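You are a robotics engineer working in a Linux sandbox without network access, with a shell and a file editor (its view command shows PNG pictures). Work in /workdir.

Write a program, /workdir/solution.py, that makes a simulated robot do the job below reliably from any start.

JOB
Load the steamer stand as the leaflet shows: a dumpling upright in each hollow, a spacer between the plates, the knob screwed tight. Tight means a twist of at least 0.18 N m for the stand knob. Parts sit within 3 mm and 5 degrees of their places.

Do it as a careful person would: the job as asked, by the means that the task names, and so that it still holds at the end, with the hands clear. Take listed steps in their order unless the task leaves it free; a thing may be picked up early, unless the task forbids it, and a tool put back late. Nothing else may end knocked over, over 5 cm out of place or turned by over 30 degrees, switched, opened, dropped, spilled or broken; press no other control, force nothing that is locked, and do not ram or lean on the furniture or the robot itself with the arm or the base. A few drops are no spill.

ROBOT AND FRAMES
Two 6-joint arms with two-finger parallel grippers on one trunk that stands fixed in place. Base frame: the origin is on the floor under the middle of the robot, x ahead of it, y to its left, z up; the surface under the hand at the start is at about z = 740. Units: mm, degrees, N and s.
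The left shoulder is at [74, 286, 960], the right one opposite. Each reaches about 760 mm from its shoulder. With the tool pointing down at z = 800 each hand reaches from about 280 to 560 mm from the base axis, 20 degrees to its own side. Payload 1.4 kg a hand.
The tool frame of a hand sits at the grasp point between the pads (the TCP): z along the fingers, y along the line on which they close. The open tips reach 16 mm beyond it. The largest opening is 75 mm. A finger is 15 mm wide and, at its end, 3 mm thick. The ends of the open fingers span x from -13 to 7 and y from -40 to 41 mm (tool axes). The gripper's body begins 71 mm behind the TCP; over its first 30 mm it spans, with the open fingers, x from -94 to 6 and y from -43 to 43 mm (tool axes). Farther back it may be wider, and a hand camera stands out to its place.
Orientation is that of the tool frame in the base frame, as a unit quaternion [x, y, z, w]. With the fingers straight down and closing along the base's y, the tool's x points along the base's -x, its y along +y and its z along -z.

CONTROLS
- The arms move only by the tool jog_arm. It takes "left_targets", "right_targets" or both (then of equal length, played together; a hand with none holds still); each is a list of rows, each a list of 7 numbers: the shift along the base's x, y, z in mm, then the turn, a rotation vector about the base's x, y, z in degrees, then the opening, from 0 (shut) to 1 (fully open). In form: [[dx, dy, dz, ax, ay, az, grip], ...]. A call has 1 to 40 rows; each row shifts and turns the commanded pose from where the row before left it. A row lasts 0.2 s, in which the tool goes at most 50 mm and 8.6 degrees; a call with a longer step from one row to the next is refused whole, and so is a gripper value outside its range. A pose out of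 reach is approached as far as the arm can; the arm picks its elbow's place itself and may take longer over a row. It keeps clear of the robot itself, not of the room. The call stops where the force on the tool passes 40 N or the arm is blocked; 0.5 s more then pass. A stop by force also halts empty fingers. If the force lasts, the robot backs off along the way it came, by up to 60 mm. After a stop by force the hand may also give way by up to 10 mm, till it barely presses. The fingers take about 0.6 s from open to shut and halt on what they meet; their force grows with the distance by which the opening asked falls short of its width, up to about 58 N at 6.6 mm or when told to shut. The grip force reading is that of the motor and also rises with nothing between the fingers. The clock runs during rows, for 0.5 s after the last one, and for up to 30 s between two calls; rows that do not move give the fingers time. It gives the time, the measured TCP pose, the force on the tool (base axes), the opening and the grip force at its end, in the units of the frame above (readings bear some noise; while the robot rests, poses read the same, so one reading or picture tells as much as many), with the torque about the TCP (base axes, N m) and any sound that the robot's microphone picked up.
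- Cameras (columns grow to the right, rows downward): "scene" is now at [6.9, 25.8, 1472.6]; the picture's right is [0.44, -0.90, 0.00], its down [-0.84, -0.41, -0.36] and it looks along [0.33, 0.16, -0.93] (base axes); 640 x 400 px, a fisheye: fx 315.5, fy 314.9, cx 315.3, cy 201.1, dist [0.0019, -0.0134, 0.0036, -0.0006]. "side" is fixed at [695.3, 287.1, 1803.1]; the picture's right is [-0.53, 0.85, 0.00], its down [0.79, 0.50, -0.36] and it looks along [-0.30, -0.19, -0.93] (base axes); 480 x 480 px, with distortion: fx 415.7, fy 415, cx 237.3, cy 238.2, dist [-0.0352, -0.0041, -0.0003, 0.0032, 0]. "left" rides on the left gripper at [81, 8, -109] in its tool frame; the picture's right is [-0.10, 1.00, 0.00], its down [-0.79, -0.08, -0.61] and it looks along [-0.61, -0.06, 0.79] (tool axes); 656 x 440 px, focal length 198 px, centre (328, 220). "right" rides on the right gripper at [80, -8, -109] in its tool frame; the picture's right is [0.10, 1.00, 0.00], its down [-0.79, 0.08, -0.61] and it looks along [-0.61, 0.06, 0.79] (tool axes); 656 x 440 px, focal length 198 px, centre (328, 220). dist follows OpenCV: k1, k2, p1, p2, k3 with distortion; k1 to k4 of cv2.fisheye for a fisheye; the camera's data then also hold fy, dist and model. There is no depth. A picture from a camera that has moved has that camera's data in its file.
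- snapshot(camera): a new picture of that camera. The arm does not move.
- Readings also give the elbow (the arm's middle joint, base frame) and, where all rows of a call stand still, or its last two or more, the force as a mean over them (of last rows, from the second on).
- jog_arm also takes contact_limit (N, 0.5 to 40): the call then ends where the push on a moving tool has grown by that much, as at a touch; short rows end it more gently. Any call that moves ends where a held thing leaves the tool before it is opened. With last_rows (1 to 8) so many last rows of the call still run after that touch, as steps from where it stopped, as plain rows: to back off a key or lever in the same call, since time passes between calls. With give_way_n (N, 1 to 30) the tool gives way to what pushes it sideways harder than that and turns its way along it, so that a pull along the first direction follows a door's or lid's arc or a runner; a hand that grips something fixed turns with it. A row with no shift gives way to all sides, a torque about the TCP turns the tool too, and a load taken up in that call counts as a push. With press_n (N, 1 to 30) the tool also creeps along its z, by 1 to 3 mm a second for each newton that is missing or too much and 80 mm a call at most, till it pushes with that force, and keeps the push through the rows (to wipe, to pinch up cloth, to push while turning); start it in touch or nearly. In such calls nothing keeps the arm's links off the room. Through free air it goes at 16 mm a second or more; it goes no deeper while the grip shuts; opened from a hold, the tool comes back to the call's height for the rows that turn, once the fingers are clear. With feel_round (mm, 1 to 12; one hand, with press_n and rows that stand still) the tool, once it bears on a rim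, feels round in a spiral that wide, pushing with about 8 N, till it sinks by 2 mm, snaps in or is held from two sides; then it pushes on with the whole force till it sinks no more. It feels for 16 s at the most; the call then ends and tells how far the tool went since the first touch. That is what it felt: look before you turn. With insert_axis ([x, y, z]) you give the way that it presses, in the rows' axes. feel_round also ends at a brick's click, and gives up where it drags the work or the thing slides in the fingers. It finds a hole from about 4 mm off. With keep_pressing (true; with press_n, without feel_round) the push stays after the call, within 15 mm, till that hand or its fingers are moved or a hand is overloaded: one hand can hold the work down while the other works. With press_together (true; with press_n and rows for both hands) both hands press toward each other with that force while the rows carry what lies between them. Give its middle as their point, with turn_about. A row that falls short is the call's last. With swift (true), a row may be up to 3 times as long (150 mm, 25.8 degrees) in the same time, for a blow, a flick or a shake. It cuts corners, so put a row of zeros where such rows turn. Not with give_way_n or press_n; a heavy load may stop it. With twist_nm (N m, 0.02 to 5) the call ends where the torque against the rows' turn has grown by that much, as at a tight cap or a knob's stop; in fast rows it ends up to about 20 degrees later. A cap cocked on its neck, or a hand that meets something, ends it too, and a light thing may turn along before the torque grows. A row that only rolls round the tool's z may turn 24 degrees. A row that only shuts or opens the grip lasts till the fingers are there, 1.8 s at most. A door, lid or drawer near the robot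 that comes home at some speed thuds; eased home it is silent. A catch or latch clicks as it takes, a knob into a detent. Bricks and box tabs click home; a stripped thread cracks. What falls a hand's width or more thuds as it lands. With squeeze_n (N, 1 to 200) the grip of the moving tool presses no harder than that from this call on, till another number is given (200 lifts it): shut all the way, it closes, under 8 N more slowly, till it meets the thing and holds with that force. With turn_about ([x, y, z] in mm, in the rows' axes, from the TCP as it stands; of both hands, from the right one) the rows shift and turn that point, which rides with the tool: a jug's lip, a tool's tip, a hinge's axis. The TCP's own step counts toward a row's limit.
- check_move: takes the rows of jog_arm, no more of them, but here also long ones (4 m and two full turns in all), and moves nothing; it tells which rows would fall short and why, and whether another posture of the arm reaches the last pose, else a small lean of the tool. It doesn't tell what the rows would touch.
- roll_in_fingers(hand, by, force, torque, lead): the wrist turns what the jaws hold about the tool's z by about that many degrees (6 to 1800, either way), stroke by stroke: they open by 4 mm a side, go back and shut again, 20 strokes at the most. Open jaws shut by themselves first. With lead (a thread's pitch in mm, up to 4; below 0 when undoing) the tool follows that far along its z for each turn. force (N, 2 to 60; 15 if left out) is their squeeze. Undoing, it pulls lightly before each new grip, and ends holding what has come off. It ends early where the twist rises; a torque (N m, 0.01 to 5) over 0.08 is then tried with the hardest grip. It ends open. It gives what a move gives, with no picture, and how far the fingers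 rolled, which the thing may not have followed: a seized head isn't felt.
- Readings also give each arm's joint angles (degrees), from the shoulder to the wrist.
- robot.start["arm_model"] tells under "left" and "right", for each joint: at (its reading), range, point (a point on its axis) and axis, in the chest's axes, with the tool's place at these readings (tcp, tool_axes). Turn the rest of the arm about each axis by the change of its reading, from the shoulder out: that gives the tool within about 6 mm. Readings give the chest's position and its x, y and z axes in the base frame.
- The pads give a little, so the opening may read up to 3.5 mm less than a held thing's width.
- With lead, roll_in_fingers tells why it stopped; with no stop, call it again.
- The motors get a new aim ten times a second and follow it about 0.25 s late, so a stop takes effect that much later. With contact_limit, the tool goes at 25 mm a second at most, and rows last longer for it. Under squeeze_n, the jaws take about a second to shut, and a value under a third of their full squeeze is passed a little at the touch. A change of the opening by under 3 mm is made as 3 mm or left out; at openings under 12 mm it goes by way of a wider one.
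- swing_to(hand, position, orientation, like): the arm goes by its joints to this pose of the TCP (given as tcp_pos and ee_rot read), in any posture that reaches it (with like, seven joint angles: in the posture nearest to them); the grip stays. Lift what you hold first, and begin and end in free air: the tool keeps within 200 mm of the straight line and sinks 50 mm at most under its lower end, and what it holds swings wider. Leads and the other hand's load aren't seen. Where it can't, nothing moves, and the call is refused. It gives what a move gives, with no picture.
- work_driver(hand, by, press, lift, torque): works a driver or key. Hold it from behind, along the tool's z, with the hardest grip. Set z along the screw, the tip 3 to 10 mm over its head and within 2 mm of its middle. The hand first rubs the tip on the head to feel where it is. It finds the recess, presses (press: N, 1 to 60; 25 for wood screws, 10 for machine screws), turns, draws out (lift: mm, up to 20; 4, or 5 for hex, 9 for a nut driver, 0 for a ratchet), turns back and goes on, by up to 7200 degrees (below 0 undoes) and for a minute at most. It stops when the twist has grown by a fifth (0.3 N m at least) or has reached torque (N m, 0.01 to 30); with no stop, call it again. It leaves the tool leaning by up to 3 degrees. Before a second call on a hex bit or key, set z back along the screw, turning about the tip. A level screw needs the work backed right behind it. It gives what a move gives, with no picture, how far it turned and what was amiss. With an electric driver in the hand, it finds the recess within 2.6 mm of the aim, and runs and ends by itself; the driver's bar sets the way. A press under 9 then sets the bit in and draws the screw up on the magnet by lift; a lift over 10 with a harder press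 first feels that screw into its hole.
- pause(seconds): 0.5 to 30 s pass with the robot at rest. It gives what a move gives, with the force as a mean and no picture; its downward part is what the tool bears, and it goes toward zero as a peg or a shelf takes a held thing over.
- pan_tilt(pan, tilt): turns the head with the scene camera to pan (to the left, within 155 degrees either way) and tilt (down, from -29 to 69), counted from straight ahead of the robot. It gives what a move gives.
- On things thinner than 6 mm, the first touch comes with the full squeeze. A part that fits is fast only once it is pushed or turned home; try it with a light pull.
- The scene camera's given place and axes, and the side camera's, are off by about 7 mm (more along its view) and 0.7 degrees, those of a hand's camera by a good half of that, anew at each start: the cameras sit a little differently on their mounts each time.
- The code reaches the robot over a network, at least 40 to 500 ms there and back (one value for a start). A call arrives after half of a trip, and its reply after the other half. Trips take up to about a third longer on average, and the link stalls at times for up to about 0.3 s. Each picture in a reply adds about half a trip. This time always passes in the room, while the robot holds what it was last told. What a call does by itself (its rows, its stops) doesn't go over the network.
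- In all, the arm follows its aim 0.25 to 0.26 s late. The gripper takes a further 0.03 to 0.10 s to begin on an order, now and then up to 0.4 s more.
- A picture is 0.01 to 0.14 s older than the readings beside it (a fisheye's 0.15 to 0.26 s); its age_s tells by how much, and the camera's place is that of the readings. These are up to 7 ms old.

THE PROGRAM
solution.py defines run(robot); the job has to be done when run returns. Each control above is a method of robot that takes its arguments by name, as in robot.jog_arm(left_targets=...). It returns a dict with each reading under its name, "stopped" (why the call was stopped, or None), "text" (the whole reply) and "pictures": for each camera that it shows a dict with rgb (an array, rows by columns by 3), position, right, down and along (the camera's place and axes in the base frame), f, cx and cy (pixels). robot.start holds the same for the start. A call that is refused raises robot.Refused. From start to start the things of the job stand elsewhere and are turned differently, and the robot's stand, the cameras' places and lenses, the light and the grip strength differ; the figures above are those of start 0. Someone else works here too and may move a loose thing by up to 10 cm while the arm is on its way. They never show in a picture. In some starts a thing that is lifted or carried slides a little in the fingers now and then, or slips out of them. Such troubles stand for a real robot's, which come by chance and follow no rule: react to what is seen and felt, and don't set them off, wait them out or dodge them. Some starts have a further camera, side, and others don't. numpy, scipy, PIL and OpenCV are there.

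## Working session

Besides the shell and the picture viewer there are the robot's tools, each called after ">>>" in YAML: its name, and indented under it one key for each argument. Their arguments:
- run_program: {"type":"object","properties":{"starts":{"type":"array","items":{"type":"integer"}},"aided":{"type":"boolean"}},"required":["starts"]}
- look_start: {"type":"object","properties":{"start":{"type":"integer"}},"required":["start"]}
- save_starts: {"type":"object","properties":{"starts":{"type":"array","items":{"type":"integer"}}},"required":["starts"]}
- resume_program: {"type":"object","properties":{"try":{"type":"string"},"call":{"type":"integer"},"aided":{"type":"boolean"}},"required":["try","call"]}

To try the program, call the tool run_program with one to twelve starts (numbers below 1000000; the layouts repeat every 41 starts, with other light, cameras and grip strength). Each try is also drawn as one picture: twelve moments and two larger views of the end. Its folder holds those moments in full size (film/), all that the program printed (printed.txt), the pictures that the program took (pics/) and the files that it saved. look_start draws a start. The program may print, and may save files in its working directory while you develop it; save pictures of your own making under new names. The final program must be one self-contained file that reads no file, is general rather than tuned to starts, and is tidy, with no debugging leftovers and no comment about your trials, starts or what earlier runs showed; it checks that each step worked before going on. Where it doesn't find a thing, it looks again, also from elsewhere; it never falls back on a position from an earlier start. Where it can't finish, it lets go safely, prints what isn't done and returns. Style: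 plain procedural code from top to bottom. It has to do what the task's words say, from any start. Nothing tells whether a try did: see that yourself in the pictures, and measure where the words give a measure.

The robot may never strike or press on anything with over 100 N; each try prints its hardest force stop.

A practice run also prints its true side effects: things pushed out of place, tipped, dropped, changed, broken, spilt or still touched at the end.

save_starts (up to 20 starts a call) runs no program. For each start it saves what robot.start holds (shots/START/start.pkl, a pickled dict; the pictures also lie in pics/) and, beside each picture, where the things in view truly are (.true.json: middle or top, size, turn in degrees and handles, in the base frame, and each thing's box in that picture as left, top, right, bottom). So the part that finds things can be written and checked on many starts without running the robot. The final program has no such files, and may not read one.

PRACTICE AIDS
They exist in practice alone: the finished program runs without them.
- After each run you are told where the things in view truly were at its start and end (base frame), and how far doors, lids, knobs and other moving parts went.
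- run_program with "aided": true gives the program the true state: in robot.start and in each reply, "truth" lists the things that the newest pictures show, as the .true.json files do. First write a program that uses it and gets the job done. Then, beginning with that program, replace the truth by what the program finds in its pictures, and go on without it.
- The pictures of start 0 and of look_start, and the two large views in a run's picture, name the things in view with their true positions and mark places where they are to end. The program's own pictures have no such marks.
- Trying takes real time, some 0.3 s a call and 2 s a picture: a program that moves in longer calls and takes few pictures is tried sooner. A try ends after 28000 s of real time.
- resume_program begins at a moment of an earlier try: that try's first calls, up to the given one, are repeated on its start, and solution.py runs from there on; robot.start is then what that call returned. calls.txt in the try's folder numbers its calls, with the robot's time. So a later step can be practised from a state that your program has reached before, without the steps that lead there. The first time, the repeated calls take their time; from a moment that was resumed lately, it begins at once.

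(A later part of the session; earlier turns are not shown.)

```bash
cd /workdir && cat src/p6_skills.py
```

```text
# ---------------------------------------------------------------- what is where

def in_tool(thing, tool):
    return new_thing(thing.kind, (thing.place - tool[0]) @ tool[1], tool[1].T @ thing.axes)


def in_room(load, tool):
    return new_thing(load.kind, tool[0] + tool[1] @ load.place, tool[1] @ load.axes)


def yaw_of(thing):
    return bearing(thing.axes[:, 0])


def stack(kind=None):
    """The parts that are in their places, from the bottom up."""
    return sorted((thing for thing in W.things if thing.done and kind in (None, thing.kind)), key=lambda thing: thing.place[2])


def loose(kind):
    return [thing for thing in obstacles() if thing.kind == kind and not thing.done]


def lies_on(plate, kind, place):
    return plate.kind == "plate" and kind in SMALL and length((plate.place - place)[:2]) < RADIUS["plate"]


def astray():
    """Loose parts that lie on a plate."""
    return [thing for thing in obstacles() if not thing.done and any(lies_on(other, thing.kind, thing.place) for other in obstacles())]


def fallen(thing):
    """Whether a loose part has to be stood up first; on a plate, it may lean more than can be seen."""
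    return lean_of(thing) > 20 or thing in astray()


def seat():
    """Where the next part comes to rest on the rod."""
    return W.stand.place + UP * sum(HEIGHT[thing.kind] for thing in stack() if thing.kind in ("stand", "plate", "spacer"))


def rod_top():
    return W.stand.place + HEIGHT["rod"] * UP


def hollows():
    return on_thing(stack("plate")[-1], HOLLOWS)


def empty_hollows():
    return [n for n, base in enumerate(hollows()) if all(length(thing.place - base) > 10 for thing in stack("dumpling"))]


def sits_right(dumpling, within):
    return lean_of(dumpling) < 20 and length(hollows() - dumpling.place).min() < within


def held_things(view):
    arm = W.arms.get(view.camera)
    return [in_room(arm.load, view.tool)] if arm and arm.load else []


def in_the_way(view, kind, place, but=None):
    """What may hide a part at a place or blur its outline; of a plate that it lies on, only the hub."""
    level = support_height(kind, place)
    others = [other for other in with_rod(obstacles(but)) if other.place[2] + HEIGHT[other.kind] > level]
    return [new_thing("spacer", other.place + 4 * UP) if lies_on(other, kind, place) else other for other in others] + held_things(view)


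def lose(thing):
    """Forget a part that is not where it was thought to be; it will be searched for."""
    W.things.remove(thing)
    W.lost_at = thing.place
    return thing


def spot(view, thing):
    """Refine where a loose thing is and which way up. Says whether the picture shows that."""
    others = in_the_way(view, thing.kind, waist_of(thing), thing)
    on_steel = thing.kind == "dumpling" and any(lies_on(other, thing.kind, thing.place) for other in obstacles())
    found, seen, fits = fit_outline(view, thing, SLIDING, others)
    good = (seen > 0.3 and fits > 0.6 or thing.kind == "stand" and seen > 0.12 and fits > 0.8) and not on_steel
    found, score = found if good else thing, 0
    if thing.kind == "plate" and good:
        found, score = fit_holes(view, found, SLIDING_AND_SPINNING, others)
        found, good = new_thing("plate", at_height(found.place, thing.place[2]), about(2, yaw_of(found))), score >= 8
    elif thing.kind == "dumpling" and thing.sure and lean_of(thing) > 20:
        found, score, _ = dumpling_from([sight_dumpling(view, waist_of(thing), 10)], waist_of(thing), thing.axes[:, 2])
        good = score > LIKELY - 0.07
    elif thing.kind == "dumpling":
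        standing = found if lean_of(found) < 20 else resting("dumpling", waist_of(found))
        pleated, score = fit_pleats(view, standing, square(6 if good else 9), others)
        found, good = (pleated, True) if score > PLEATED else (found, good and thing.sure and length(found.place - thing.place) < 5)
    elif thing.kind in FALLEN and not (good and thing.sure):
        found = identify(view, thing.kind, waist_of(found), others)
        good = found is not None
    note("spot", thing.kind, good, good and (found.place, found.place - thing.place, round(lean_of(found))), "%.2f %.2f %.2f" % (seen, fits, score), "doubt %.2f" % view.doubt, vs_truth(found or thing))
    if good:
        thing.place, thing.axes, thing.sure = found.place, found.axes, True
    return good


def study_dumpling(view, dumpling):
    """Find out from several sides how a dumpling lies. Says whether it is there."""
    waist, sightings, dumpling.sure = waist_of(resting("dumpling", waist_of(dumpling))) + 4 * UP, [], False
    for view in chain([view], islice(views_of(waist), 3)):
        if sightings and spot(view, dumpling):
            return True
        sightings.append(sight_dumpling(view, waist, 15))
        found, score, lead = dumpling_from(sightings, waist)
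        note("study", found.place, "%d %d %.2f %.2f" % (lean_of(found), bearing(found.axes[:, 2]), score, lead), vs_truth(found))
        if len(sightings) > 1 and (lead > 0.12 or score < LIKELY - 0.1):
            break
    if score > LIKELY:
        found = found if lean_of(found) > 35 else resting("dumpling", waist_of(found))
        dumpling.place, dumpling.axes, dumpling.sure = found.place, found.axes, True
    return dumpling.sure


def spot_or_lose(view, thing):
    """Spot a part, from other sides if something is there that this picture does not show well. Says whether this picture did."""
    if spot(view, thing):
        return True
    pixels = project(view, waist_of(thing) + square(4, 2)[None])
    if sample((view.grades["table"] + view.grades["leaf"]).astype(np.float32), pixels, 0).mean() < 0.6:
        others = islice(views_of(waist_of(thing)), 4 if thing.kind in SMALL else 1)
        if study_dumpling(view, thing) if thing.kind == "dumpling" else any(spot(other, thing) for other in others):
            return False
    W.mirages.append(lose(thing))
    raise Trouble(f"the {thing.kind} is not where it was")


def top_layer():
    """The top plate, or else the stand, and what it bears."""
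    return [thing for thing in stack() if thing.place[2] >= (stack("plate") or [W.stand])[-1].place[2]]


def spin_about_rod(things, angle):
    spin, rod = about(2, angle), W.stand.place
    for thing in things:
        thing.place, thing.axes = rod + spin @ (thing.place - rod), spin @ thing.axes


def spot_stand(view):
    """Refine where the stand is, by its top plate once it has one. Says whether that worked."""
    before, top = W.stand.place, (stack("plate") or [W.stand])[-1]
    if top is W.stand:
        found, seen, fits = fit_outline(view, top, SLIDING, obstacles(top) + held_things(view))
        good = seen > 0.45 and fits > 0.55
        found = found if length(found.place - before) > 2.5 else top
        note("stand", found.place - before, "%.2f %.2f" % (seen, fits), "doubt %.2f" % view.doubt, vs_truth(found))
    else:
        others = top_layer()[1:] + [new_thing("rod", before)] + held_things(view)
        found, holes = fit_holes(view, top, SLIDING_AND_SPINNING, others)
        good = holes >= 7
        if not good:
            found, holes = fit_holes(view, top, SLIDING_AND_SPINNING, others, 22)
            good = holes >= 10
        note("stack", found.place - top.place, "%.1f" % (yaw_of(found) - yaw_of(top)), holes, "doubt %.2f" % view.doubt, vs_truth(found))
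    if good and (view.doubt < 1.2 or length(found.place - top.place) > 6):
        spin_about_rod(top_layer(), yaw_of(found) - yaw_of(top))
        for thing in stack():
            thing.place = thing.place + (found.place - before) * [1, 1, 0]
    return good


def on_the_rod(view, kind, base):
    """The part, if the picture shows one of this kind on the rod with its base there; else None."""
    guess = new_thing(kind, base)
    if kind == "plate":
        found, holes = fit_holes(view, guess, SLIDING_AND_SPINNING, [new_thing("rod", W.stand.place)])
        guess.axes, guess.done = about(2, yaw_of(found)), holes >= 9
    else:
        core = base + 0.75 * CLOUDS[kind][::6] + HEIGHT[kind] / 8 * UP
        cover = sample(np.float32(view.grades[kind] * in_sight(view, [])), project(view, core + square(3, 1.5)[:, None]), 0).mean(1).max()
        guess.done = cover > {"spacer": 0.33, "knob": 0.92}[kind]
        note("cover %.2f" % cover)
    note("on the rod?", kind, guess.done, vs_truth(guess))
    guess.sure = True
    return guess if guess.done else None


def still_holds(arm):
    if arm.load.kind == "dumpling":
        return 22 < arm.width < 38 and arm.pinch > 0.7
    return -4.5 < arm.width - HOLDS[arm.load.kind].width < 3


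def fit_held_plate(view, plate):
    """Fit the holes of a plate that may have slid, tipped or turned in the fingers."""
    best = plate, 0
    for tip, down in product((0, 4, -4, 8, -8, 12, -12, 16, -16), (0, 4, 8)):
        guess = moved(plate, np.r_[-down * UP, tip * view.tool[1][:, 1]], view.tool[0])
        best = max(best, fit_holes(view, guess, 5 * np.eye(6), yaws=np.arange(-18, 19.0)), key=lambda fit: fit[1])
        if best[1] >= 14:
            break
    return best


def check_load(arm, view, standing=False):
    """Measure how the part sits in the fingers: where it stands as they shut, or later how far it has slid down. Says whether that worked."""
    load, held = arm.load, in_room(arm.load, view.tool)
    if not still_holds(arm):
        raise Trouble(f"the {load.kind} has left the fingers")
    across = view.tool[1][:, 1]
    along = np.cross(across, UP) if standing else UP
    if load.kind == "plate":
        found, holes = fit_held_plate(view, held)
        good = holes >= 8
        note("holes", holes)
    elif load.kind == "dumpling":
        reach = np.arange(-5, 5.1, 0.5) if standing else np.arange(-15, 5, 0.5)
        shifts = np.array([far * along + aside * across for far in reach for aside in np.arange(-1.5, 2, 0.5)])
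        found, score = fit_pleats(view, held, shifts, squash=np.eye(3) - (1 - arm.width / 36.4) * np.outer(across, across))
        good = score > PLEATED
        note("pleats %.2f" % score)
    else:
        found, seen, fits = fit_outline(view, held, np.c_[[30 * along, 5 * across], np.zeros((2, 3))])
        good = seen > 0.15 and fits > 0.5
        note("outline %.2f %.2f" % (seen, fits))
    note("in hand", load.kind, good, (found.place - held.place) @ np.array([along, across]).T, turn_of(found.axes @ held.axes.T), arm.width, arm.pinch, vs_truth(held))
    shown = unit(held.place - view.place)[2] < -0.35 if standing else abs(found.place - held.place)[2] > 2
    if good and (shown or load.kind == "plate"):
        found = in_tool(found, view.tool)
        load.place, load.axes = found.place, found.axes
    return good


# ---------------------------------------------------------------- taking and putting

def hover_over(arm, thing, load, heading):
    """Go over a part and look at it. Says whether it stands as the plan took it to."""
    def go_there():
        make_room_for(arm)
        jaws(arm, HOLDS[thing.kind].width + HOLDS[thing.kind].slack)
        travel(arm, place + HOVER * UP, axes)

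    before, (place, axes) = new_thing(thing.kind, thing.place, thing.axes), pose_for(load, thing.place, heading)
    go_there()
    stayed = spot_or_lose(look(arm), thing)
    spin = wrap(yaw_of(thing) - yaw_of(before), 90) if thing.kind == "plate" else 0
    as_planned = length(thing.place - before.place) < 10 and thing.axes[:, 2] @ before.axes[:, 2] > 0.95 and abs(spin) < 4
    if as_planned and not stayed:
        go_there()
    return as_planned


def grip(arm, thing, load):
    """Shut the jaws on a part, which they centre between them."""
    jaws(arm, 0, HOLDS[thing.kind].squeeze)
    view = look(arm)
    arm.load = in_tool(thing, view.tool)
    note("grip", arm.load.place - load.place, arm.width, arm.pinch)
    arm.load.place[1], arm.load.tilt, arm.load.thing = load.place[1], load.tilt, thing
    check_load(arm, view, standing=True)


def take(arm, thing, load, heading):
    place, axes = off_the_deck(*pose_for(load, thing.place, heading))
    come_down(arm, place, axes, (2.5, 2.2), load.place)
    grip(arm, thing, load)
    arm.bears = WEIGHT[thing.kind]
    glide(arm, place + HOVER * UP, axes, 0.3)
    check_load(arm, look(arm))


def let_go(arm, base):
    thing, hold, held = arm.load.thing, HOLDS[arm.load.kind], in_room(arm.load, tool_pose(arm))
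    thing.place, thing.axes = base, about(2, yaw_of(held))
    if arm.load.tilt is not None:
        lean = FALLEN.get(thing.kind, [lean_of(held)])[0]
        lying = 55 < lean_of(held) < (125 if thing.kind == "spacer" else 181)
        axes = about(2, bearing(held.axes[:, 2])) @ about(1, lean) if lying else np.eye(3)
        thing.place, thing.axes, thing.sure = resting(thing.kind, waist_of(held), axes).place, axes, False
    arm.load, arm.bears = None, 0.0
    jaws(arm, hold.width + hold.slack / 2)
    return thing


def lift_clear(arm, least=HOVER):
    """Lift the hand by the least height and on till it and its load are clear; straight up, if the arm reaches."""
    place, axes = tool_pose(arm)
    inward = -toward(bearing(place - arm.foot))
    places = np.array([place + up * UP + back * inward for back in (0, 25) for up in np.arange(least, 200, 10)])
    spare, gaps = clearance(arm, places, np.tile(axes, (len(places), 1, 1)), max(arm.opening, arm.width), obstacles(), arm.load)
    merits = np.where(spare > 0.5, np.minimum(gaps, 14) - length((places - place)[:, :2]), -99)
    glide(arm, places[np.argmax(merits.round(3))], axes, 0.3)


def put_down(arm, base, heading):
    """Put the part on the table or the leaf."""
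    place, axes = pose_for(arm.load, base, heading)
    make_room_for(arm)
    travel(arm, place + HOVER * UP, axes)
    check_load(arm, look(arm))
    if arm.load.kind == "dumpling":
        come_down(arm, *pose_for(arm.load, base + 2 * UP, heading), (4, 1.8), arm.load.place)
    else:
        glide(arm, *pose_for(arm.load, base + 8 * UP, heading))
        touch_down(arm, *pose_for(arm.load, base, heading))
    thing = let_go(arm, base)
    lift_clear(arm)
    spot_or_lose(look(arm), thing)


def look_at_stand(arm, place, axes):
    """Find the stand from beside a pose over it, where the load does not hide it."""
    target = on_thing(stack("plate")[-1], STEAM_HOLES) if stack("plate") else on_thing(W.stand, CLOUDS["stand"][:72:3])
    offsets = [[way, out, 0, 0, tilt] for way in range(-32, 33, 8) for out in (0, -70, 50) for tilt in (0, 15)]
    places, attitudes = node_poses(arm, as_node(arm, place, axes) + offsets)
    spare, gaps = clearance(arm, places, attitudes, arm.width, obstacles(), arm.load)
    options = []
    for n in np.flatnonzero((spare > 3) & (gaps > 12)):
        view = Record(**{**vars(arm.view), "tool": (places[n], attitudes[n]), "width": arm.width})
        view.place, view.axes = lens_pose(arm, arm.errors, *view.tool)
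        share = sample(in_sight(view, held_things(view)), project(view, target)[None], 0).mean()
        detour = length(places[n] - place) + length(places[n] - tool_pose(arm)[0])
        options.append((0.5 * detour + 3 * offsets[n][4] - 700 * min(share, 0.85), n))
    for _, n in sorted(options)[:10:3]:
        with suppress(NoWay):
            travel(arm, places[n], attitudes[n])
            view = look(arm)
            if arm.load:
                check_load(arm, view)
            if spot_stand(view):
                return
    W.stand_lost, W.lost_at = True, W.stand.place
    raise Trouble("the stand is not where it was")


def onto_rod(arm, heading):
    """Lower the held part over the rod's end; where it lands on that instead, try a little to each side."""
    def pose(up, aside=0):
        return pose_for(arm.load, rod_top() + aside + up * UP, heading)

    def depth():
        if not check_load(arm, look(arm)) and arm.load.kind == "plate":
            raise Trouble("the plate has shifted in the fingers")
        return rod_top()[2] - in_room(arm.load, tool_pose(arm)).place[2]

    look_at_stand(arm, *pose(22))
    travel(arm, *pose(22))
    depth()
    for aside in np.vstack([np.zeros(3), 2.2 * toward(heading + np.array([0, 180, 90, 270]))]):
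        come_down(arm, *pose(4, aside), (1.1, 3), arm.load.place, onward=True)
        glide(arm, *pose(-11, aside), 0.1, False)
        entered = depth()
        note("entered %.1f" % entered, aside, miss_of(arm, *pose(-11, aside)), arm.force)
        if entered > 3.5:
            arm.load.place = arm.load.place - aside @ tool_pose(arm)[1]
            return
    raise Trouble(f"the {arm.load.kind} keeps missing the rod")


def thread_on(arm, heading, yaw=None):
    """Lower a spacer, or a plate with its hollows turned to yaw, down the rod."""
    onto_rod(arm, heading)
    base = seat()
    if yaw is not None:
        heading += wrap(yaw - yaw_of(in_room(arm.load, pose_for(arm.load, base, heading))), 90)
    glide(arm, *pose_for(arm.load, base + 6 * UP, heading), 0.25, False)
    touch_down(arm, *pose_for(arm.load, base, heading))
    thing = let_go(arm, base)
    thing.done = True
    leave_rod(arm)
    if thing.kind == "spacer" and not on_the_rod(arm.view, "spacer", base):
        lose(thing)
        raise Trouble("the spacer is not to be seen on the rod")


def leave_rod(arm):
    lift_clear(arm, max(HOVER, rod_top()[2] + 20 - tool_pose(arm)[0][2]))
    if not spot_stand(look(arm)):
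        look_at_stand(arm, *tool_pose(arm))


def nest(arm, number, heading):
    """Set a dumpling into a hollow of the top plate."""
    def pose(up):
        return off_the_deck(*pose_for(arm.load, hollows()[number] + up * UP, heading))

    travel(arm, *pose(HOVER))
    view = look(arm)
    check_load(arm, view)
    if not spot_stand(view):
        look_at_stand(arm, *pose(HOVER + 40))
        travel(arm, *pose(HOVER))
    come_down(arm, *pose(2.0), (1.4, 1.8), arm.load.place)
    dumpling = let_go(arm, hollows()[number])
    lift_clear(arm)
    view = look(arm)
    spot_stand(view)
    dumpling.place, dumpling.sure = hollows()[number], False
    spot_or_lose(view, dumpling)
    note("NESTED", dumpling.place - hollows()[number], vs_truth(dumpling))
    dumpling.done = lean_of(dumpling) < 20
    if dumpling.done and not sits_right(dumpling, 3.3):
        review(dumpling)
    if not dumpling.done:
        raise Trouble("the dumpling does not sit right in its hollow")


# ---------------------------------------------------------------- screwing

PITCH, THREAD_LENGTH, TIGHT = 1.25, 7.0, 0.38  # the twist read for tight leaves room for the joints' friction


def stroke_range(arm, load):
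    """The first and last heading of the longest clockwise stroke that the arm can give the knob."""
    headings = bearing(W.stand.place - arm.foot) + np.arange(120, -121, -5.0)
    solids = [thing for thing in obstacles() if thing.kind != "knob"]
    spare = spare_angle(arm, motor_angles(arm, *pose_for(load, seat(), headings)))
    good = (spare > 5) & np.isfinite(heading_costs(arm, load, seat(), 30, HOLDS["knob"].slack, solids, headings))
    runs = [run[good[run]] for run in np.split(np.arange(len(good)), np.flatnonzero(np.diff(good)) + 1)]
    run = max(runs, key=len)
    return (headings[run[0]], headings[run[-1]]) if len(run) else (0.0, 0.0)


def stroke(arm, first, last):
    """Turn the gripped knob, in ever smaller steps as it nears its seat. Says whether it is tight.

    The hand presses down meanwhile: only its friction on the table keeps the stand from turning along.
    """
    heading, twist = first, 0.0
    base = in_room(arm.load, tool_pose(arm)).place
    while heading > last and twist < TIGHT:
        arm.bears = -2.4 if twist > 0.13 or W.turned > 1500 else -0.8
        step = min(12 if twist > 0.13 else 28 if W.turned > 1500 else 80, heading - last)
        heading, W.turned = heading - step, W.turned + step
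        glide(arm, *pose_for(arm.load, at_height(W.stand.place, base[2]), heading), 1.2 if step > 30 else 0.7, False)
        twist = arm.torque[2]
        note("turn %d" % W.turned, in_room(arm.load, tool_pose(arm)).place - seat(), arm.force, arm.torque)
    arm.bears = 0.0
    glide(arm, *pose_for(arm.load, at_height(W.stand.place, base[2]), heading + 10 * twist), 0.7, False)
    return twist >= TIGHT


def screw_tight(arm, load):
    """Screw the knob down, stroke by stroke."""
    knob, (first, last) = stack("knob")[0], stroke_range(arm, load)

    def base():
        return seat() + max(THREAD_LENGTH - PITCH * W.turned / 360, 0) * UP

    while W.turned < 3600:
        if not arm.load:
            if not spot_stand(look(arm)):
                leave_rod(arm)
                travel(arm, *pose_for(load, base() + 30 * UP, first))
            glide(arm, *pose_for(load, base() + 2 * UP, first))
            knob.place = base()
            grip(arm, knob, load)
        tight = stroke(arm, first + wrap(bearing(tool_pose(arm)[1][:, 1]) - 90 - first), last)
        let_go(arm, base())
        jaws(arm, HOLDS["knob"].width + HOLDS["knob"].slack)
        if tight:
            break
        headings = np.linspace(last, first - 8, 60)
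        follow(arm, through(arm, *pose_for(load, base() + 2 * UP, headings)), 1.4)
    lift_clear(arm, 20)
    view = look(arm)
    spot_stand(view)
    found, seen, fits = fit_outline(view, new_thing("knob", seat()), SINKING)
    note("KNOB", found.place - seat(), "%.2f %.2f" % (seen, fits), W.turned, vs_truth(found))
    if not tight:
        raise Trouble("the knob turns without getting tight")
    if fits > 0.5 and found.place[2] > seat()[2] + 3.5:
        raise Trouble("the knob jams above the top plate")
    W.tight = True
```

>>> run_program:
  starts: [24,106,147]
  aided: true

```text
start 24: the program ran to its end; ended at 446 s after 259 calls; force stops 0; side effects: none; picture: runs/046_start24/film.png
truly, at the start (base frame, mm): steamer stand middle [591.0, 83.0, 824.0], turned -111.0 degrees; steamer plate middle [446.0, 265.0, 754.0], turned -90.0 degrees; rice dumpling middle [417.0, -84.0, 764.0], turned -96.0 degrees; rice dumpling middle [410.0, -151.0, 764.0], turned -59.0 degrees; rice dumpling middle [402.0, -219.0, 764.0], turned -22.0 degrees; rice dumpling middle [395.0, -287.0, 764.0], turned 15.0 degrees; brass spacer middle [729.0, 14.0, 752.0], turned 85.0 degrees; steamer plate middle [477.0, 488.0, 754.0], turned -85.0 degrees; rice dumpling middle [485.0, -91.0, 764.0], turned -59.0 degrees; rice dumpling middle [477.0, -159.0, 764.0], turned -22.0 degrees; rice dumpling middle [470.0, -227.0, 764.0], turned 15.0 degrees; rice dumpling middle [463.0, -294.0, 764.0], turned 52.0 degrees; brass spacer middle [700.0, -127.0, 752.0], turned -88.0 degrees; steamer plate middle [651.0, 380.0, 754.0], turned -41.0 degrees; rice dumpling middle [552.0, -99.0, 764.0], turned -22.0 degrees; rice dumpling middle [545.0, -166.0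, 764.0], turned 15.0 degrees
truly, at the end (base frame, mm): steamer stand middle [404.0, 82.0, 824.0], turned -118.0 degrees; steamer plate middle [446.0, 265.0, 754.0], turned -90.0 degrees; rice dumpling middle [417.0, -84.0, 764.0], turned -96.0 degrees; rice dumpling middle [410.0, -151.0, 764.0], turned -59.0 degrees; rice dumpling middle [402.0, -219.0, 764.0], turned -22.0 degrees; rice dumpling middle [395.0, -287.0, 764.0], turned 15.0 degrees; brass spacer middle [659.0, 1.0, 752.0], turned 80.0 degrees; steamer plate middle [477.0, 488.0, 754.0], turned -85.0 degrees; rice dumpling middle [485.0, -91.0, 764.0], turned -59.0 degrees; rice dumpling middle [477.0, -159.0, 764.0], turned -22.0 degrees; rice dumpling middle [470.0, -227.0, 764.0], turned 15.0 degrees; rice dumpling middle [463.0, -294.0, 764.0], turned 52.0 degrees; brass spacer middle [531.0, 131.0, 752.0], turned -63.0 degrees; steamer plate middle [651.0, 380.0, 754.0], turned -41.0 degrees; rice dumpling middle [552.0, -99.0, 764.0], turned -22.0 degrees; rice dumpling middle [545.0, -166.0, 764.0], turned 15.0 degrees
[98 214s] Trying again: the left arm stopped short: stopped in row 8 (left hand): the arm was blocked; the commanded pos
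[107 229s] Trying again: the left arm stopped short: stopped in row 8 (left hand): the arm was blocked; the commanded po
[125 256s] Trying again: the left arm stopped short: stopped in row 8 (left hand): the arm was blocked; the commanded po
[148 290s] Trying again: the left arm stopped short: stopped in row 8 (left hand): the arm was blocked; the commanded po
[168 317s] Trying again: the left arm stopped short: stopped in row 8 (left hand): the arm was blocked; the commanded po
[188 345s] Trying again: the left arm stopped short: stopped in row 8 (left hand): the arm was blocked; the commanded po
[208 372s] Trying again: the left arm stopped short: stopped in row 8 (left hand): the arm was blocked; the commanded po
[228 399s] Trying again: the left arm stopped short: stopped in row 8 (left hand): the arm was blocked; the commanded po
[249 428s] Giving up: the left arm stopped short: stopped in row 7 (left hand): the arm was blocked; the commanded pose 
[259 446s] LEFT [('spacer', 666, 0), ('knob', 727, 0)]
real 302 cpu 50

start 106: the program ran to its end; ended at 231 s after 105 calls; force stops 0; side effects: none; picture: runs/046_start106/film.png
truly, at the start (base frame, mm): steamer stand middle [591.0, 83.0, 824.0], turned -111.0 degrees; steamer plate middle [446.0, 265.0, 754.0], turned -90.0 degrees; rice dumpling middle [417.0, -84.0, 764.0], turned -96.0 degrees; rice dumpling middle [410.0, -151.0, 764.0], turned -59.0 degrees; rice dumpling middle [402.0, -219.0, 764.0], turned -22.0 degrees; rice dumpling middle [395.0, -287.0, 764.0], turned 15.0 degrees; brass spacer middle [729.0, 14.0, 752.0], turned 85.0 degrees; steamer plate middle [477.0, 488.0, 754.0], turned -85.0 degrees; rice dumpling middle [485.0, -91.0, 764.0], turned -59.0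 degrees; rice dumpling middle [477.0, -159.0, 764.0], turned -22.0 degrees; rice dumpling middle [470.0, -227.0, 764.0], turned 15.0 degrees; rice dumpling middle [463.0, -294.0, 764.0], turned 52.0 degrees; brass spacer middle [700.0, -127.0, 752.0], turned -88.0 degrees; steamer plate middle [651.0, 380.0, 754.0], turned -41.0 degrees; rice dumpling middle [552.0, -99.0, 764.0], turned -22.0 degrees; rice dumpling middle [545.0, -166.0, 764.0], turned 15.0 degrees
truly, at the end (base frame, mm): steamer stand middle [400.0, 89.0, 824.0], turned -118.0 degrees; steamer plate middle [446.0, 265.0, 754.0], turned -90.0 degrees; rice dumpling middle [417.0, -84.0, 764.0], turned -96.0 degrees; rice dumpling middle [410.0, -151.0, 764.0], turned -59.0 degrees; rice dumpling middle [402.0, -219.0, 764.0], turned -22.0 degrees; rice dumpling middle [395.0, -287.0, 764.0], turned 15.0 degrees; brass spacer middle [738.0, 8.0, 752.0], turned 55.0 degrees; steamer plate middle [477.0, 488.0, 754.0], turned -85.0 degrees; rice dumpling middle [485.0, -91.0, 764.0], turned -59.0 degrees; rice dumpling middle [477.0, -159.0, 764.0], turned -22.0 degrees; rice dumpling middle [470.0, -227.0, 764.0], turned 15.0 degrees; rice dumpling middle [463.0, -294.0, 764.0], turned 52.0 degrees; brass spacer middle [534.0, 115.0, 752.0], turned -73.0 degrees; steamer plate middle [651.0, 380.0, 754.0], turned -41.0 degrees; rice dumpling middle [552.0, -99.0, 764.0], turned -22.0 degrees; rice dumpling middle [545.0, -166.0, 764.0], turned 15.0 degrees
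[95 212s] Trying again: the spacer has left the fingers.
[103 222s] The steamer stand is loaded and its knob is tight.
[105 231s] LEFT [('knob', 724, 0), ('spacer', 731, 0)]
real 145 cpu 25

start 147: the program ran to its end; ended at 462 s after 253 calls; force stops 0; side effects: none; picture: runs/046_start147/film.png
truly, at the start (base frame, mm): steamer stand middle [591.0, 83.0, 824.0], turned -111.0 degrees; steamer plate middle [446.0, 265.0, 754.0], turned -90.0 degrees; rice dumpling middle [417.0, -84.0, 764.0], turned -96.0 degrees; rice dumpling middle [410.0, -151.0, 764.0], turned -59.0 degrees; rice dumpling middle [402.0, -219.0, 764.0], turned -22.0 degrees; rice dumpling middle [395.0, -287.0, 764.0], turned 15.0 degrees; brass spacer middle [729.0, 14.0, 752.0], turned 85.0 degrees; steamer plate middle [477.0, 488.0, 754.0], turned -85.0 degrees; rice dumpling middle [485.0, -91.0, 764.0], turned -59.0 degrees; rice dumpling middle [477.0, -159.0, 764.0], turned -22.0 degrees; rice dumpling middle [470.0, -227.0, 764.0], turned 15.0 degrees; rice dumpling middle [463.0, -294.0, 764.0], turned 52.0 degrees; brass spacer middle [700.0, -127.0, 752.0], turned -88.0 degrees; steamer plate middle [651.0, 380.0, 754.0], turned -41.0 degrees; rice dumpling middle [552.0, -99.0, 764.0], turned -22.0 degrees; rice dumpling middle [545.0, -166.0, 764.0], turned 15.0 degrees
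truly, at the end (base frame, mm): steamer stand middle [403.0, 90.0, 824.0], turned -116.0 degrees; steamer plate middle [446.0, 265.0, 754.0], turned -90.0 degrees; rice dumpling middle [417.0, -84.0, 764.0], turned -96.0 degrees; rice dumpling middle [410.0, -151.0, 764.0], turned -59.0 degrees; rice dumpling middle [402.0, -219.0, 764.0], turned -22.0 degrees; rice dumpling middle [395.0, -287.0, 764.0], turned 15.0 degrees; brass spacer middle [489.0, 565.0, 764.0], turned 148.0 degrees; steamer plate middle [477.0, 488.0, 754.0], turned -85.0 degrees; rice dumpling middle [485.0, -91.0, 764.0], turned -59.0 degrees; rice dumpling middle [477.0, -159.0, 764.0], turned -22.0 degrees; rice dumpling middle [470.0, -227.0, 764.0], turned 15.0 degrees; rice dumpling middle [463.0, -294.0, 764.0], turned 52.0 degrees; brass spacer middle [531.0, 146.0, 752.0], turned -53.0 degrees; steamer plate middle [651.0, 380.0, 754.0], turned -41.0 degrees; rice dumpling middle [552.0, -99.0, 764.0], turned -22.0 degrees; rice dumpling middle [545.0, -166.0, 764.0], turned 15.0 degrees
[98 219s] Trying again: the left arm stopped short: stopped in row 8 (left hand): the arm was blocked; the commanded pos
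[107 233s] Trying again: the left arm stopped short: stopped in row 8 (left hand): the arm was blocked; the commanded po
[126 264s] Trying again: the left arm stopped short: stopped in row 8 (left hand): the arm was blocked; the commanded po
[149 299s] Trying again: the left arm stopped short: stopped in row 9 (left hand): the arm was blocked; the commanded po
[162 318s] Trying again: the left arm stopped short: stopped in row 4 (left hand): the arm was blocked; the commanded po
[174 335s] Trying again: the left arm stopped short: stopped in row 8 (left hand): the arm was blocked; the commanded po
[195 365s] Trying again: the left arm stopped short: stopped in row 8 (left hand): the arm was blocked; the commanded po
[218 400s] Trying again: the left arm stopped short: stopped in row 25 (left hand): the held thing left the tool; the co
[251 456s] The steamer stand is loaded and its knob is tight.
[253 462s] LEFT [('knob', 728, 0)]
real 301 cpu 52
```

```bash
cd /workdir && grep -n -i -E "SHIFT|stopped|Trying|grip|spot " runs/046_start24/log.txt | cut -c1-420 | head -40
```

```text
22:[43 108s] SHIFT stand [584.17  81.86 740.  ] -> [398.  80. 740.] left tilt 40 -22.59527515685196 -30.0 cost 24.7
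23:[47 118s] spot stand True (array([584.43,  81.61, 740.  ]), array([ 0.26, -0.24,  0.  ]), 0) 0.41 0.97 0.00 doubt 0.39 T [ 6.6  1.4 73. ] tilt 0
26:[55 130s] grip [0.58 0.06 0.18] 7.1 48.9
34:[65 145s] spot stand True (array([398.43,  79.14, 740.  ]), array([ 0.43, -0.86,  0.  ]), 0) 0.41 0.97 0.00 doubt 0.28 T [ 5.6  2.9 73. ] tilt 0
37:[65 145s] SHIFT spacer [ 697.36 -127.94  740.  ] -> [526. 128. 740.] right tilt 50 25.107190602871764 50.0 cost 22.1
38:[70 160s] spot spacer True (array([ 695.79, -127.6 ,  740.  ]), array([-1.57,  0.35,  0.  ]), 0) 1.00 1.00 0.00 doubt 0.23 T [4.2 0.6 0. ] tilt 0
40:[76 170s] grip [-1.07  0.48  0.21] 20.0 17.7
48:[86 184s] spot spacer True (array([526.36, 129.03, 740.  ]), array([0.36, 1.03, 0.  ]), 0) 1.00 0.99 0.00 doubt 0.25 T [4.6 2.  0. ] tilt 0
50:[86 184s] SHIFT spacer [725.23  12.85 740.  ] -> [558. 192. 740.] left tilt 59 -23.347205171451396 -70.0 cost 32.0
51:[91 202s] spot spacer True (array([724.08,  12.35, 740.  ]), array([-1.15, -0.51,  0.  ]), 0) 1.00 1.00 0.00 doubt 0.28 T [4.9 1.7 0. ] tilt 0
53:[97 211s] grip [ 2.55  0.11 -1.57] 19.6 17.1
56:[98 214s] PRINT    [98] stops so far: 1 / stopped in row 8 (left hand): the arm was blocked; the commanded pose is now the measured one
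57:[98 214s] PRINT Trying again: the left arm stopped short: stopped in row 8 (left hand): the arm was blocked; the commanded pose is now the measured one.
70:[107 229s] PRINT    [107] stops so far: 2 / stopped in row 8 (left hand): the arm was blocked; the commanded pose is now the measured one
71:[107 229s] PRINT Trying again: the left arm stopped short: stopped in row 8 (left hand): the arm was blocked; the commanded pose is now the measured one.
78:[112 234s] spot spacer True (array([703.88,  15.23, 740.  ]), array([ 1.88, -0.77,  0.  ]), 0) 1.00 1.00 0.00 doubt 0.21 T [4.1 1.8 0. ] tilt 0
79:[112 234s] SHIFT spacer [703.88  15.23 740.  ] -> [366. 384. 740.] left tilt 54 -23.85884891455658 -30.0 cost 25.7
83:[116 241s] spot spacer True (array([703.63,  15.35, 740.  ]), array([-0.24,  0.12,  0.  ]), 0) 1.00 1.00 0.00 doubt 0.25 T [4.4 1.7 0. ] tilt 0
93:[124 254s] grip [1.87 0.8  1.06] 19.8 16.8
96:[125 256s] PRINT    [125] stops so far: 3 / stopped in row 8 (left hand): the arm was blocked; the commanded pose is now the measured one
97:[125 256s] PRINT Trying again: the left arm stopped short: stopped in row 8 (left hand): the arm was blocked; the commanded pose is now the measured one.
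112:[135 269s] spot spacer True (array([689.05,  15.29, 740.  ]), array([ 3.05, -0.71,  0.  ]), 0) 1.00 1.00 0.00 doubt 0.32 T [4.  1.7 0. ] tilt 0
113:[135 269s] SHIFT spacer [689.05  15.29 740.  ] -> [366. 384. 740.] left tilt 50 -24.351650639654913 -30.0 cost 17.1
117:[139 274s] spot spacer True (array([689.09,  15.24, 740.  ]), array([ 0.04, -0.05,  0.  ]), 0) 1.00 1.00 0.00 doubt 0.22 T [3.9 1.8 0. ] tilt 0
127:[147 287s] grip [-1.58 -0.   -0.02] 20.0 16.6
130:[148 290s] PRINT    [148] stops so far: 4 / stopped in row 8 (left hand): the arm was blocked; the commanded pose is now the measured one
131:[148 290s] PRINT Trying again: the left arm stopped short: stopped in row 8 (left hand): the arm was blocked; the commanded pose is now the measured one.
144:[157 301s] spot spacer True (array([670.89,  14.45, 740.  ]), array([ 0.89, -1.55,  0.  ]), 0) 1.00 1.00 0.00 doubt 0.24 T [4.1 1.5 0. ] tilt 0
145:[157 301s] SHIFT spacer [670.89  14.45 740.  ] -> [366. 384. 740.] left tilt 50 -15.052970523167374 -30.0 cost 15.5
149:[161 306s] spot spacer True (array([670.83,  14.51, 740.  ]), array([-0.05,  0.06,  0.  ]), 0) 1.00 1.00 0.00 doubt 0.26 T [4.2 1.5 0. ] tilt 0
156:[167 314s] grip [-0.55 -1.43 -0.2 ] 20.0 16.9
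159:[168 317s] PRINT    [168] stops so far: 5 / stopped in row 8 (left hand): the arm was blocked; the commanded pose is now the measured one
160:[168 317s] PRINT Trying again: the left arm stopped short: stopped in row 8 (left hand): the arm was blocked; the commanded pose is now the measured one.
173:[177 329s] spot spacer True (array([658.75,  -1.93, 740.  ]), array([ 4.75, -1.93,  0.  ]), 0) 1.00 1.00 0.00 doubt 0.24 T [4.3 1.9 0. ] tilt 0
174:[177 329s] SHIFT spacer [658.75  -1.93 740.  ] -> [366. 384. 740.] left tilt 50 -26.7605035391512 -30.0 cost 15.4
178:[181 334s] spot spacer True (array([658.88,  -1.96, 740.  ]), array([ 0.13, -0.03,  0.  ]), 0) 1.00 1.00 0.00 doubt 0.23 T [4.1 2.  0. ] tilt 0
185:[187 342s] grip [0.68 1.04 0.2 ] 20.2 17.0
188:[188 345s] PRINT    [188] stops so far: 6 / stopped in row 8 (left hand): the arm was blocked; the commanded pose is now the measured one
189:[188 345s] PRINT Trying again: the left arm stopped short: stopped in row 8 (left hand): the arm was blocked; the commanded pose is now the measured one.
202:[197 356s] spot spacer True (array([656.33,   1.09, 740.  ]), array([2.33, 1.09, 0.  ]), 0) 1.00 1.00 0.00 doubt 0.25 T [3.7 1.9 0. ] tilt 0
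```

```bash
cd /workdir && cat src/p5_plan.py
```

```text
# ---------------------------------------------------------------- keeping clear

def hand_points(arm, width):
    """Points on the gripper's surface, about a centimetre apart, in the tool's axes."""
    points = []
    for corners in hand_blocks(arm.side, width):
        sizes = [length(corners[1, 1] - corners[1, 0]), length(corners[1, 3] - corners[1, 0]), length(corners[1, 0] - corners[0, 0])]
        shares = np.stack(np.meshgrid(*(np.linspace(0, 1, int(size / 11) + 2) for size in sizes)), -1).reshape(-1, 3)
        u, v, w = shares[(abs(shares - 0.5) == 0.5).any(1)].T[..., None]
        lower, upper = (c[0] + u * (c[1] - c[0]) + v * (c[3] - c[0]) for c in corners)
        points.append(lower + w * (upper - lower))
    return np.vstack(points)


def arm_points(arm, q, wrist_place):
    """Points 13 mm under the surface of the forearm and the two wrist motors."""
    elbow, pitch, wrist = (point[:, None] for point in forward(arm, q + arm.errors[0])[2])
    along, across = unit(wrist - pitch), toward(90 - arm.side * q[:, :1])
    out = np.cross(along, across)
    cosine, sine = 19 * toward(np.arange(0, 360, 45.0)).T[:2, :, None]
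    forearm = [pitch + share * (elbow - pitch) + cosine * across + sine * np.cross(unit(pitch - elbow), across) for share in np.arange(1, 8) / 12]
    motors = [pitch + aside * across + cosine * along + sine * out for aside in (-22, 0, 22)]
    motors += [wrist + far * out + cosine * along + sine * across for far in (52, 68, 84)]
    return np.hstack(forearm + motors) + wrist_place[:, None] - wrist


def gaps_at(points, solids, floor):
    """Distances of points from these solids and the fixtures; the table and the plates count only where floor is set."""
    gaps = np.where(floor, np.minimum(points[..., 2] - TABLE, NEAR), NEAR)
    for distances, bottom, top in W.walls:
        off = abs(points[..., 2] - (bottom + top) / 2) - (top - bottom) / 2
        near = off < NEAR
        gaps[near] = np.minimum(gaps[near], np.maximum(plan_value(distances, points[near]), off[near]))
    for solid in with_rod(solids):
        half = RADIUS[solid.kind] + NEAR + HEIGHT[solid.kind] * length(solid.axes[:2, 2])
        near = (points[..., 2] < solid.place[2] + HEIGHT[solid.kind] + NEAR) & (floor | (solid.kind != "plate"))
        near[near] = (abs(points[near][:, :2] - solid.place[:2]) < half).all(1)
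        gaps[near] = np.minimum(gaps[near], surface_distance(solid, points[near]) - 1)
    return gaps


def clearance(arm, places, axes, width, solids, load=None, close=False):
    """For each pose, the joints' spare angle and the least gap to anything. In close work the fingertips may touch down."""
    q = motor_angles(arm, places, axes)
    spare, gaps = spare_angle(arm, q), np.zeros(len(places))
    good = spare > 0
    if good.any():
        body = hand_points(arm, width)
        if load:
            body = np.vstack([body, on_thing(load, surface_points(load.kind, 8 + int(RADIUS[load.kind] / 2)))])
        points = places[good, None] + body @ axes[good].transpose(0, 2, 1)
        gaps[good] = gaps_at(points, solids, np.broadcast_to(~(close & (body[:, 2] > -2)), points.shape[:2])).min(1)
        links = arm_points(arm, q[good], places[good] - axes[good] @ WRIST_TO_TCP)
        room = gaps_at(links, solids, np.ones(links.shape[:2], bool)).min(1)
        gaps[good] = np.minimum(gaps[good], np.where(room < NEAR - 1.5, room - 17, NEAR))
    return spare, gaps


def obstacles(but=None):
    held = [arm.load.thing for arm in W.arms.values() if arm.load]
    return [thing for thing in W.things if thing is not but and all(thing is not other for other in held)]


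# ---------------------------------------------------------------- finding a way

def as_node(arm, place, axes):
    """A pose as bearing and distance from the arm's foot, height, heading counted from that bearing, and tilt."""
    way, heading = bearing(place - arm.foot), bearing(axes[:, 1]) - 90
    tilt = np.degrees(np.arctan2(axes[:, 2] @ toward(heading), -axes[2, 2]))
    return np.array([way, length((place - arm.foot)[:2]), place[2], wrap(heading - way), tilt])


def node_poses(arm, nodes):
    places = arm.foot * [1, 1, 0] + nodes[:, 1:2] * toward(nodes[:, 0]) + nodes[:, 2:3] * UP
    return places, attitude(nodes[:, 0] + nodes[:, 3], nodes[:, 4])


def find_way(arm, start, goal, margin):
    """A short chain of nodes that keeps a margin (less near its ends), with the gaps along it; or None."""
    scale, solids = np.array([7, 1, 1, 1.8, 2.5]), obstacles()

    def measure(nodes):
        return clearance(arm, *node_poses(arm, nodes), max(arm.opening, arm.width), solids, arm.load)

    ends = np.array([start, goal])
    end_spare, end_gaps = measure(ends)

    def check(nodes):
        spare, gaps = measure(nodes)
        away = length((nodes[:, None] - ends) * scale)
        return (spare > min(2, end_spare.min() - 0.5)) & (gaps > np.minimum(margin, (end_gaps - 3 + 0.2 * away).min(1))), gaps

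    low, high = ends.min(0), ends.max(0)
    scattered = W.random.uniform(np.minimum(low - [20, 0, 0, 25, 0], [999, 290, 999, 0, 99]),
                                 np.maximum(high + [20, 0, 0, 25, 0], [-999, 420, 1040, 0, -99]), (110, 5))
    beside = [end + [way, out, up, 0, 0] for end in ends for up in (25, 70, 130) for way, out in [(0, 0), (0, -60), (0, -130), (9, 0), (-9, 0)]]
    nodes = np.vstack([beside, scattered])
    nodes = np.vstack([ends, nodes[check(nodes)[0]]])
    costs, known = length((nodes[:, None] - nodes) * scale) + 25, {}
    for _ in range(250):
        total, before = dijkstra(costs, indices=0, return_predecessors=True)
        if not np.isfinite(total[1]):
            return None
        route = [1]
        while route[0]:
            route.insert(0, before[route[0]])
        for a, b in zip(route, route[1:]):
            if (a, b) not in known:
                line = np.linspace(nodes[a], nodes[b], int(costs[a, b] / 11))[1:]
                good, gaps = check(line)
                known[a, b] = line, gaps
                if not good.all():
                    costs[a, b] = costs[b, a] = 0
                    break
        else:
            return [np.concatenate(part) for part in zip(*(known[edge] for edge in zip(route, route[1:])))]
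    return None


def travel(arm, place, axes):
    """Go to a pose round everything, slowly where there is little room."""
    now = tool_pose(arm)
    start, goal = as_node(arm, *now), as_node(arm, place, axes)
    for margin in (26, 26, 16, 9):
        way = find_way(arm, start, goal, margin)
        if way is not None:
            break
    else:
        raise NoWay(f"no way for the {arm.name} arm to {np.round(place)}")
    nodes, gaps = way
    places, level = node_poses(arm, nodes)
    rolls = turn_of(np.array([now[1], axes]) @ node_poses(arm, np.array([start, goal]))[1].transpose(0, 2, 1))
    share = np.arange(1, len(nodes) + 1)[:, None] / len(nodes)
    pace = np.clip(minimum_filter1d(gaps, 5) / 40, 0.25, 1.0)
    follow(arm, through(arm, places, turn((1 - share) * rolls[0] + share * rolls[1]) @ level), pace)


def parked(arm):
    return abs(arm.q - PARKED).max() < 4


def park(arm):
    if not parked(arm):
        travel(arm, *true_pose(arm, PARKED))


def make_room_for(arm):
    for other in W.arms.values():
        if other is not arm:
            park(other)


def views_of(target):
    """Pictures of a place from one side after another, the clearest first, as steep as the empty hands can take them."""
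    tilts, ups, backs = np.array(list(product((0, 15, 30, 45), (55, 95), (0, -45, 45, 90, 135))), float).T
    others, options = [thing for thing in obstacles() if length(waist_of(thing) - target) > 12], []
    for arm, side in product([arm for arm in W.arms.values() if not arm.load], (0, 80, -80)):
        heading = bearing(target - arm.foot) + side
        places, axes = target + ups[:, None] * UP - backs[:, None] * toward(heading), attitude(heading, tilts)
        spare, gaps = clearance(arm, places, axes, 50, obstacles())
        sight = target + np.linspace(0.2, 1, 14)[:, None, None] * (places + axes @ arm.lens - target)
        hidden = ramp(gaps_at(sight, others, np.ones(sight.shape[:2], bool)).min(0), 15, 0)
        costs = np.where((spare > 3) & (gaps > 14), 6 * hidden + tilts / 15 + ups / 50 + abs(backs) / 60, np.inf)
        options.append((costs.min() + abs(side) / 160 + length(target - arm.foot) / 100, arm, places[np.argmin(costs)], axes[np.argmin(costs)]))
    for cost, arm, place, axes in sorted(options, key=lambda option: option[0]):
        if np.isfinite(cost):
            make_room_for(arm)
            jaws(arm, 50)
            with suppress(NoWay):
                travel(arm, place, axes)
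                yield look(arm)


# ---------------------------------------------------------------- choosing a hold

# How each part is held: the fingertips' height above its base, its width there, how much wider the
# jaws open, their squeeze in N, the tilts of the tool that may be used (the best first), and the
# cost of each step down that list.
HOLDS = {
    "stand": Record(tips=140, width=8, slack=28, squeeze=30, tilts=(20, 30, 40, 48, 56, 64), reluctance=0.5),
    "plate": Record(tips=15.5, width=24, slack=14, squeeze=60, tilts=(-13, -20, 0, 15, 30, 42, 50, 55), reluctance=0.4),
    "spacer": Record(tips=8, width=22, slack=14, squeeze=20, tilts=(0, -13, -20, 15, 30, 42, 50, 54, 57, 59), reluctance=0.4),
    "knob": Record(tips=14, width=30, slack=14, squeeze=40, tilts=(0, 8, 15, 30, 42, 50, 54, 57, 59, 60, 61), reluctance=0.4),
    "dumpling": Record(tips=7, width=38, slack=12, squeeze=3, tilts=(0, 12, -12, 24, 35, 45), reluctance=0.9)}
FINGERTIPS = np.array([[-8.0, 0, 16], [7, 0, 16]])
HEADINGS = np.arange(-180, 180, 10.0)
PITCHES = (50, 35, 20, 0, -20, -40)  # the tilts at which a fallen part may be taken and put down
HOVER = 45.0


def stretch_of(kind, tilt):
    """The flattest holds are for the last millimetres of reach: their fingertips stop this far short of a part's axis."""
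    return 0.13 * RADIUS[kind] * max(tilt - 57, 0) * (kind in FALLEN)


def ideal_load(kind, tilt, tips=None):
    """Where an upright part sits in the tool's axes when it is taken at this tilt, with the camera off the table."""
    axes = attitude(0, tilt)
    anchor = np.array([0.5 + 6.5 * np.clip(tilt / 35, -1, 1), 0, 16])
    tips = tips or HOLDS[kind].tips - 2.5 * (kind == "dumpling" and tilt > 30)
    height = max(tips - min((FINGERTIPS - anchor) @ axes[2]), 4.6 - ([100, 0, -108] - anchor) @ axes[2])
    return new_thing(kind, anchor - height * axes[2] + stretch_of(kind, tilt) * axes[0], axes.T)


def fallen_load(thing, heading, tilt, depth=7):
    """Where a fallen part sits in the tool's axes when the fingertips reach so far below its waist."""
    rise = WAIST[thing.kind] * thing.axes[2, 2] - (CLOUDS[thing.kind] @ thing.axes[2]).min()
    standing, axes = ideal_load(thing.kind, tilt, rise - depth), attitude(heading, tilt).T @ thing.axes
    load = new_thing(thing.kind, on_thing(standing, rise * UP) - WAIST[thing.kind] * axes[:, 2], axes)
    load.tilt = tilt
    return load


def tilt_of(load):
    return np.degrees(np.arctan2(-load.axes[0, 2], -load.axes[2, 2]))


def pose_for(load, base, heading):
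    """The tool's pose that has its load on base, for any array of headings; upright, unless the load has a set tilt."""
    level = attitude(0, tilt_of(load) if load.tilt is None else load.tilt)
    axes = about(2, heading) @ (upright(level @ load.axes[:, 2]) @ level if load.tilt is None else level)
    return base - axes @ load.place, axes


def off_the_deck(place, axes):
    """The pose, raised where the fingertips would touch a plate."""
    lowest = (place + FINGERTIPS @ axes.T)[:, 2].min()
    decks = [thing.place[2] + DECK for thing in obstacles() if thing.kind == "plate" and length((thing.place - place)[:2]) < 95]
    return place + max([deck + 2.5 - lowest for deck in decks] + [0]) * UP, axes


def heading_costs(arm, load, base, rise, slack, solids, headings=HEADINGS):
    """How awkward each heading is for going straight down onto base from so high; inf where it won't do."""
    places, axes = pose_for(load, base, headings)
    spare, gaps = np.full(len(headings), np.inf), np.full(len(headings), np.inf)
    for up in (rise, 0):
        spare = np.minimum(spare, spare_angle(arm, motor_angles(arm, places + up * UP, axes)))
    for up in np.linspace(0, rise, int(rise / 30) + 2):
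        good = (spare > 1.5) & (gaps > 3)
        if good.any():
            found = clearance(arm, places[good] + up * UP, axes[good], HOLDS[load.kind].width + slack, solids, close=True)[1]
            gaps[good] = np.minimum(gaps[good], found)
    costs = 25 / np.clip(spare, 1, 25) + 40 / np.clip(gaps, 1, 14) + abs(wrap(headings - bearing(base - arm.foot))) / 90
    return np.where((spare > 1.5) & (gaps > 3), costs, np.inf)
```

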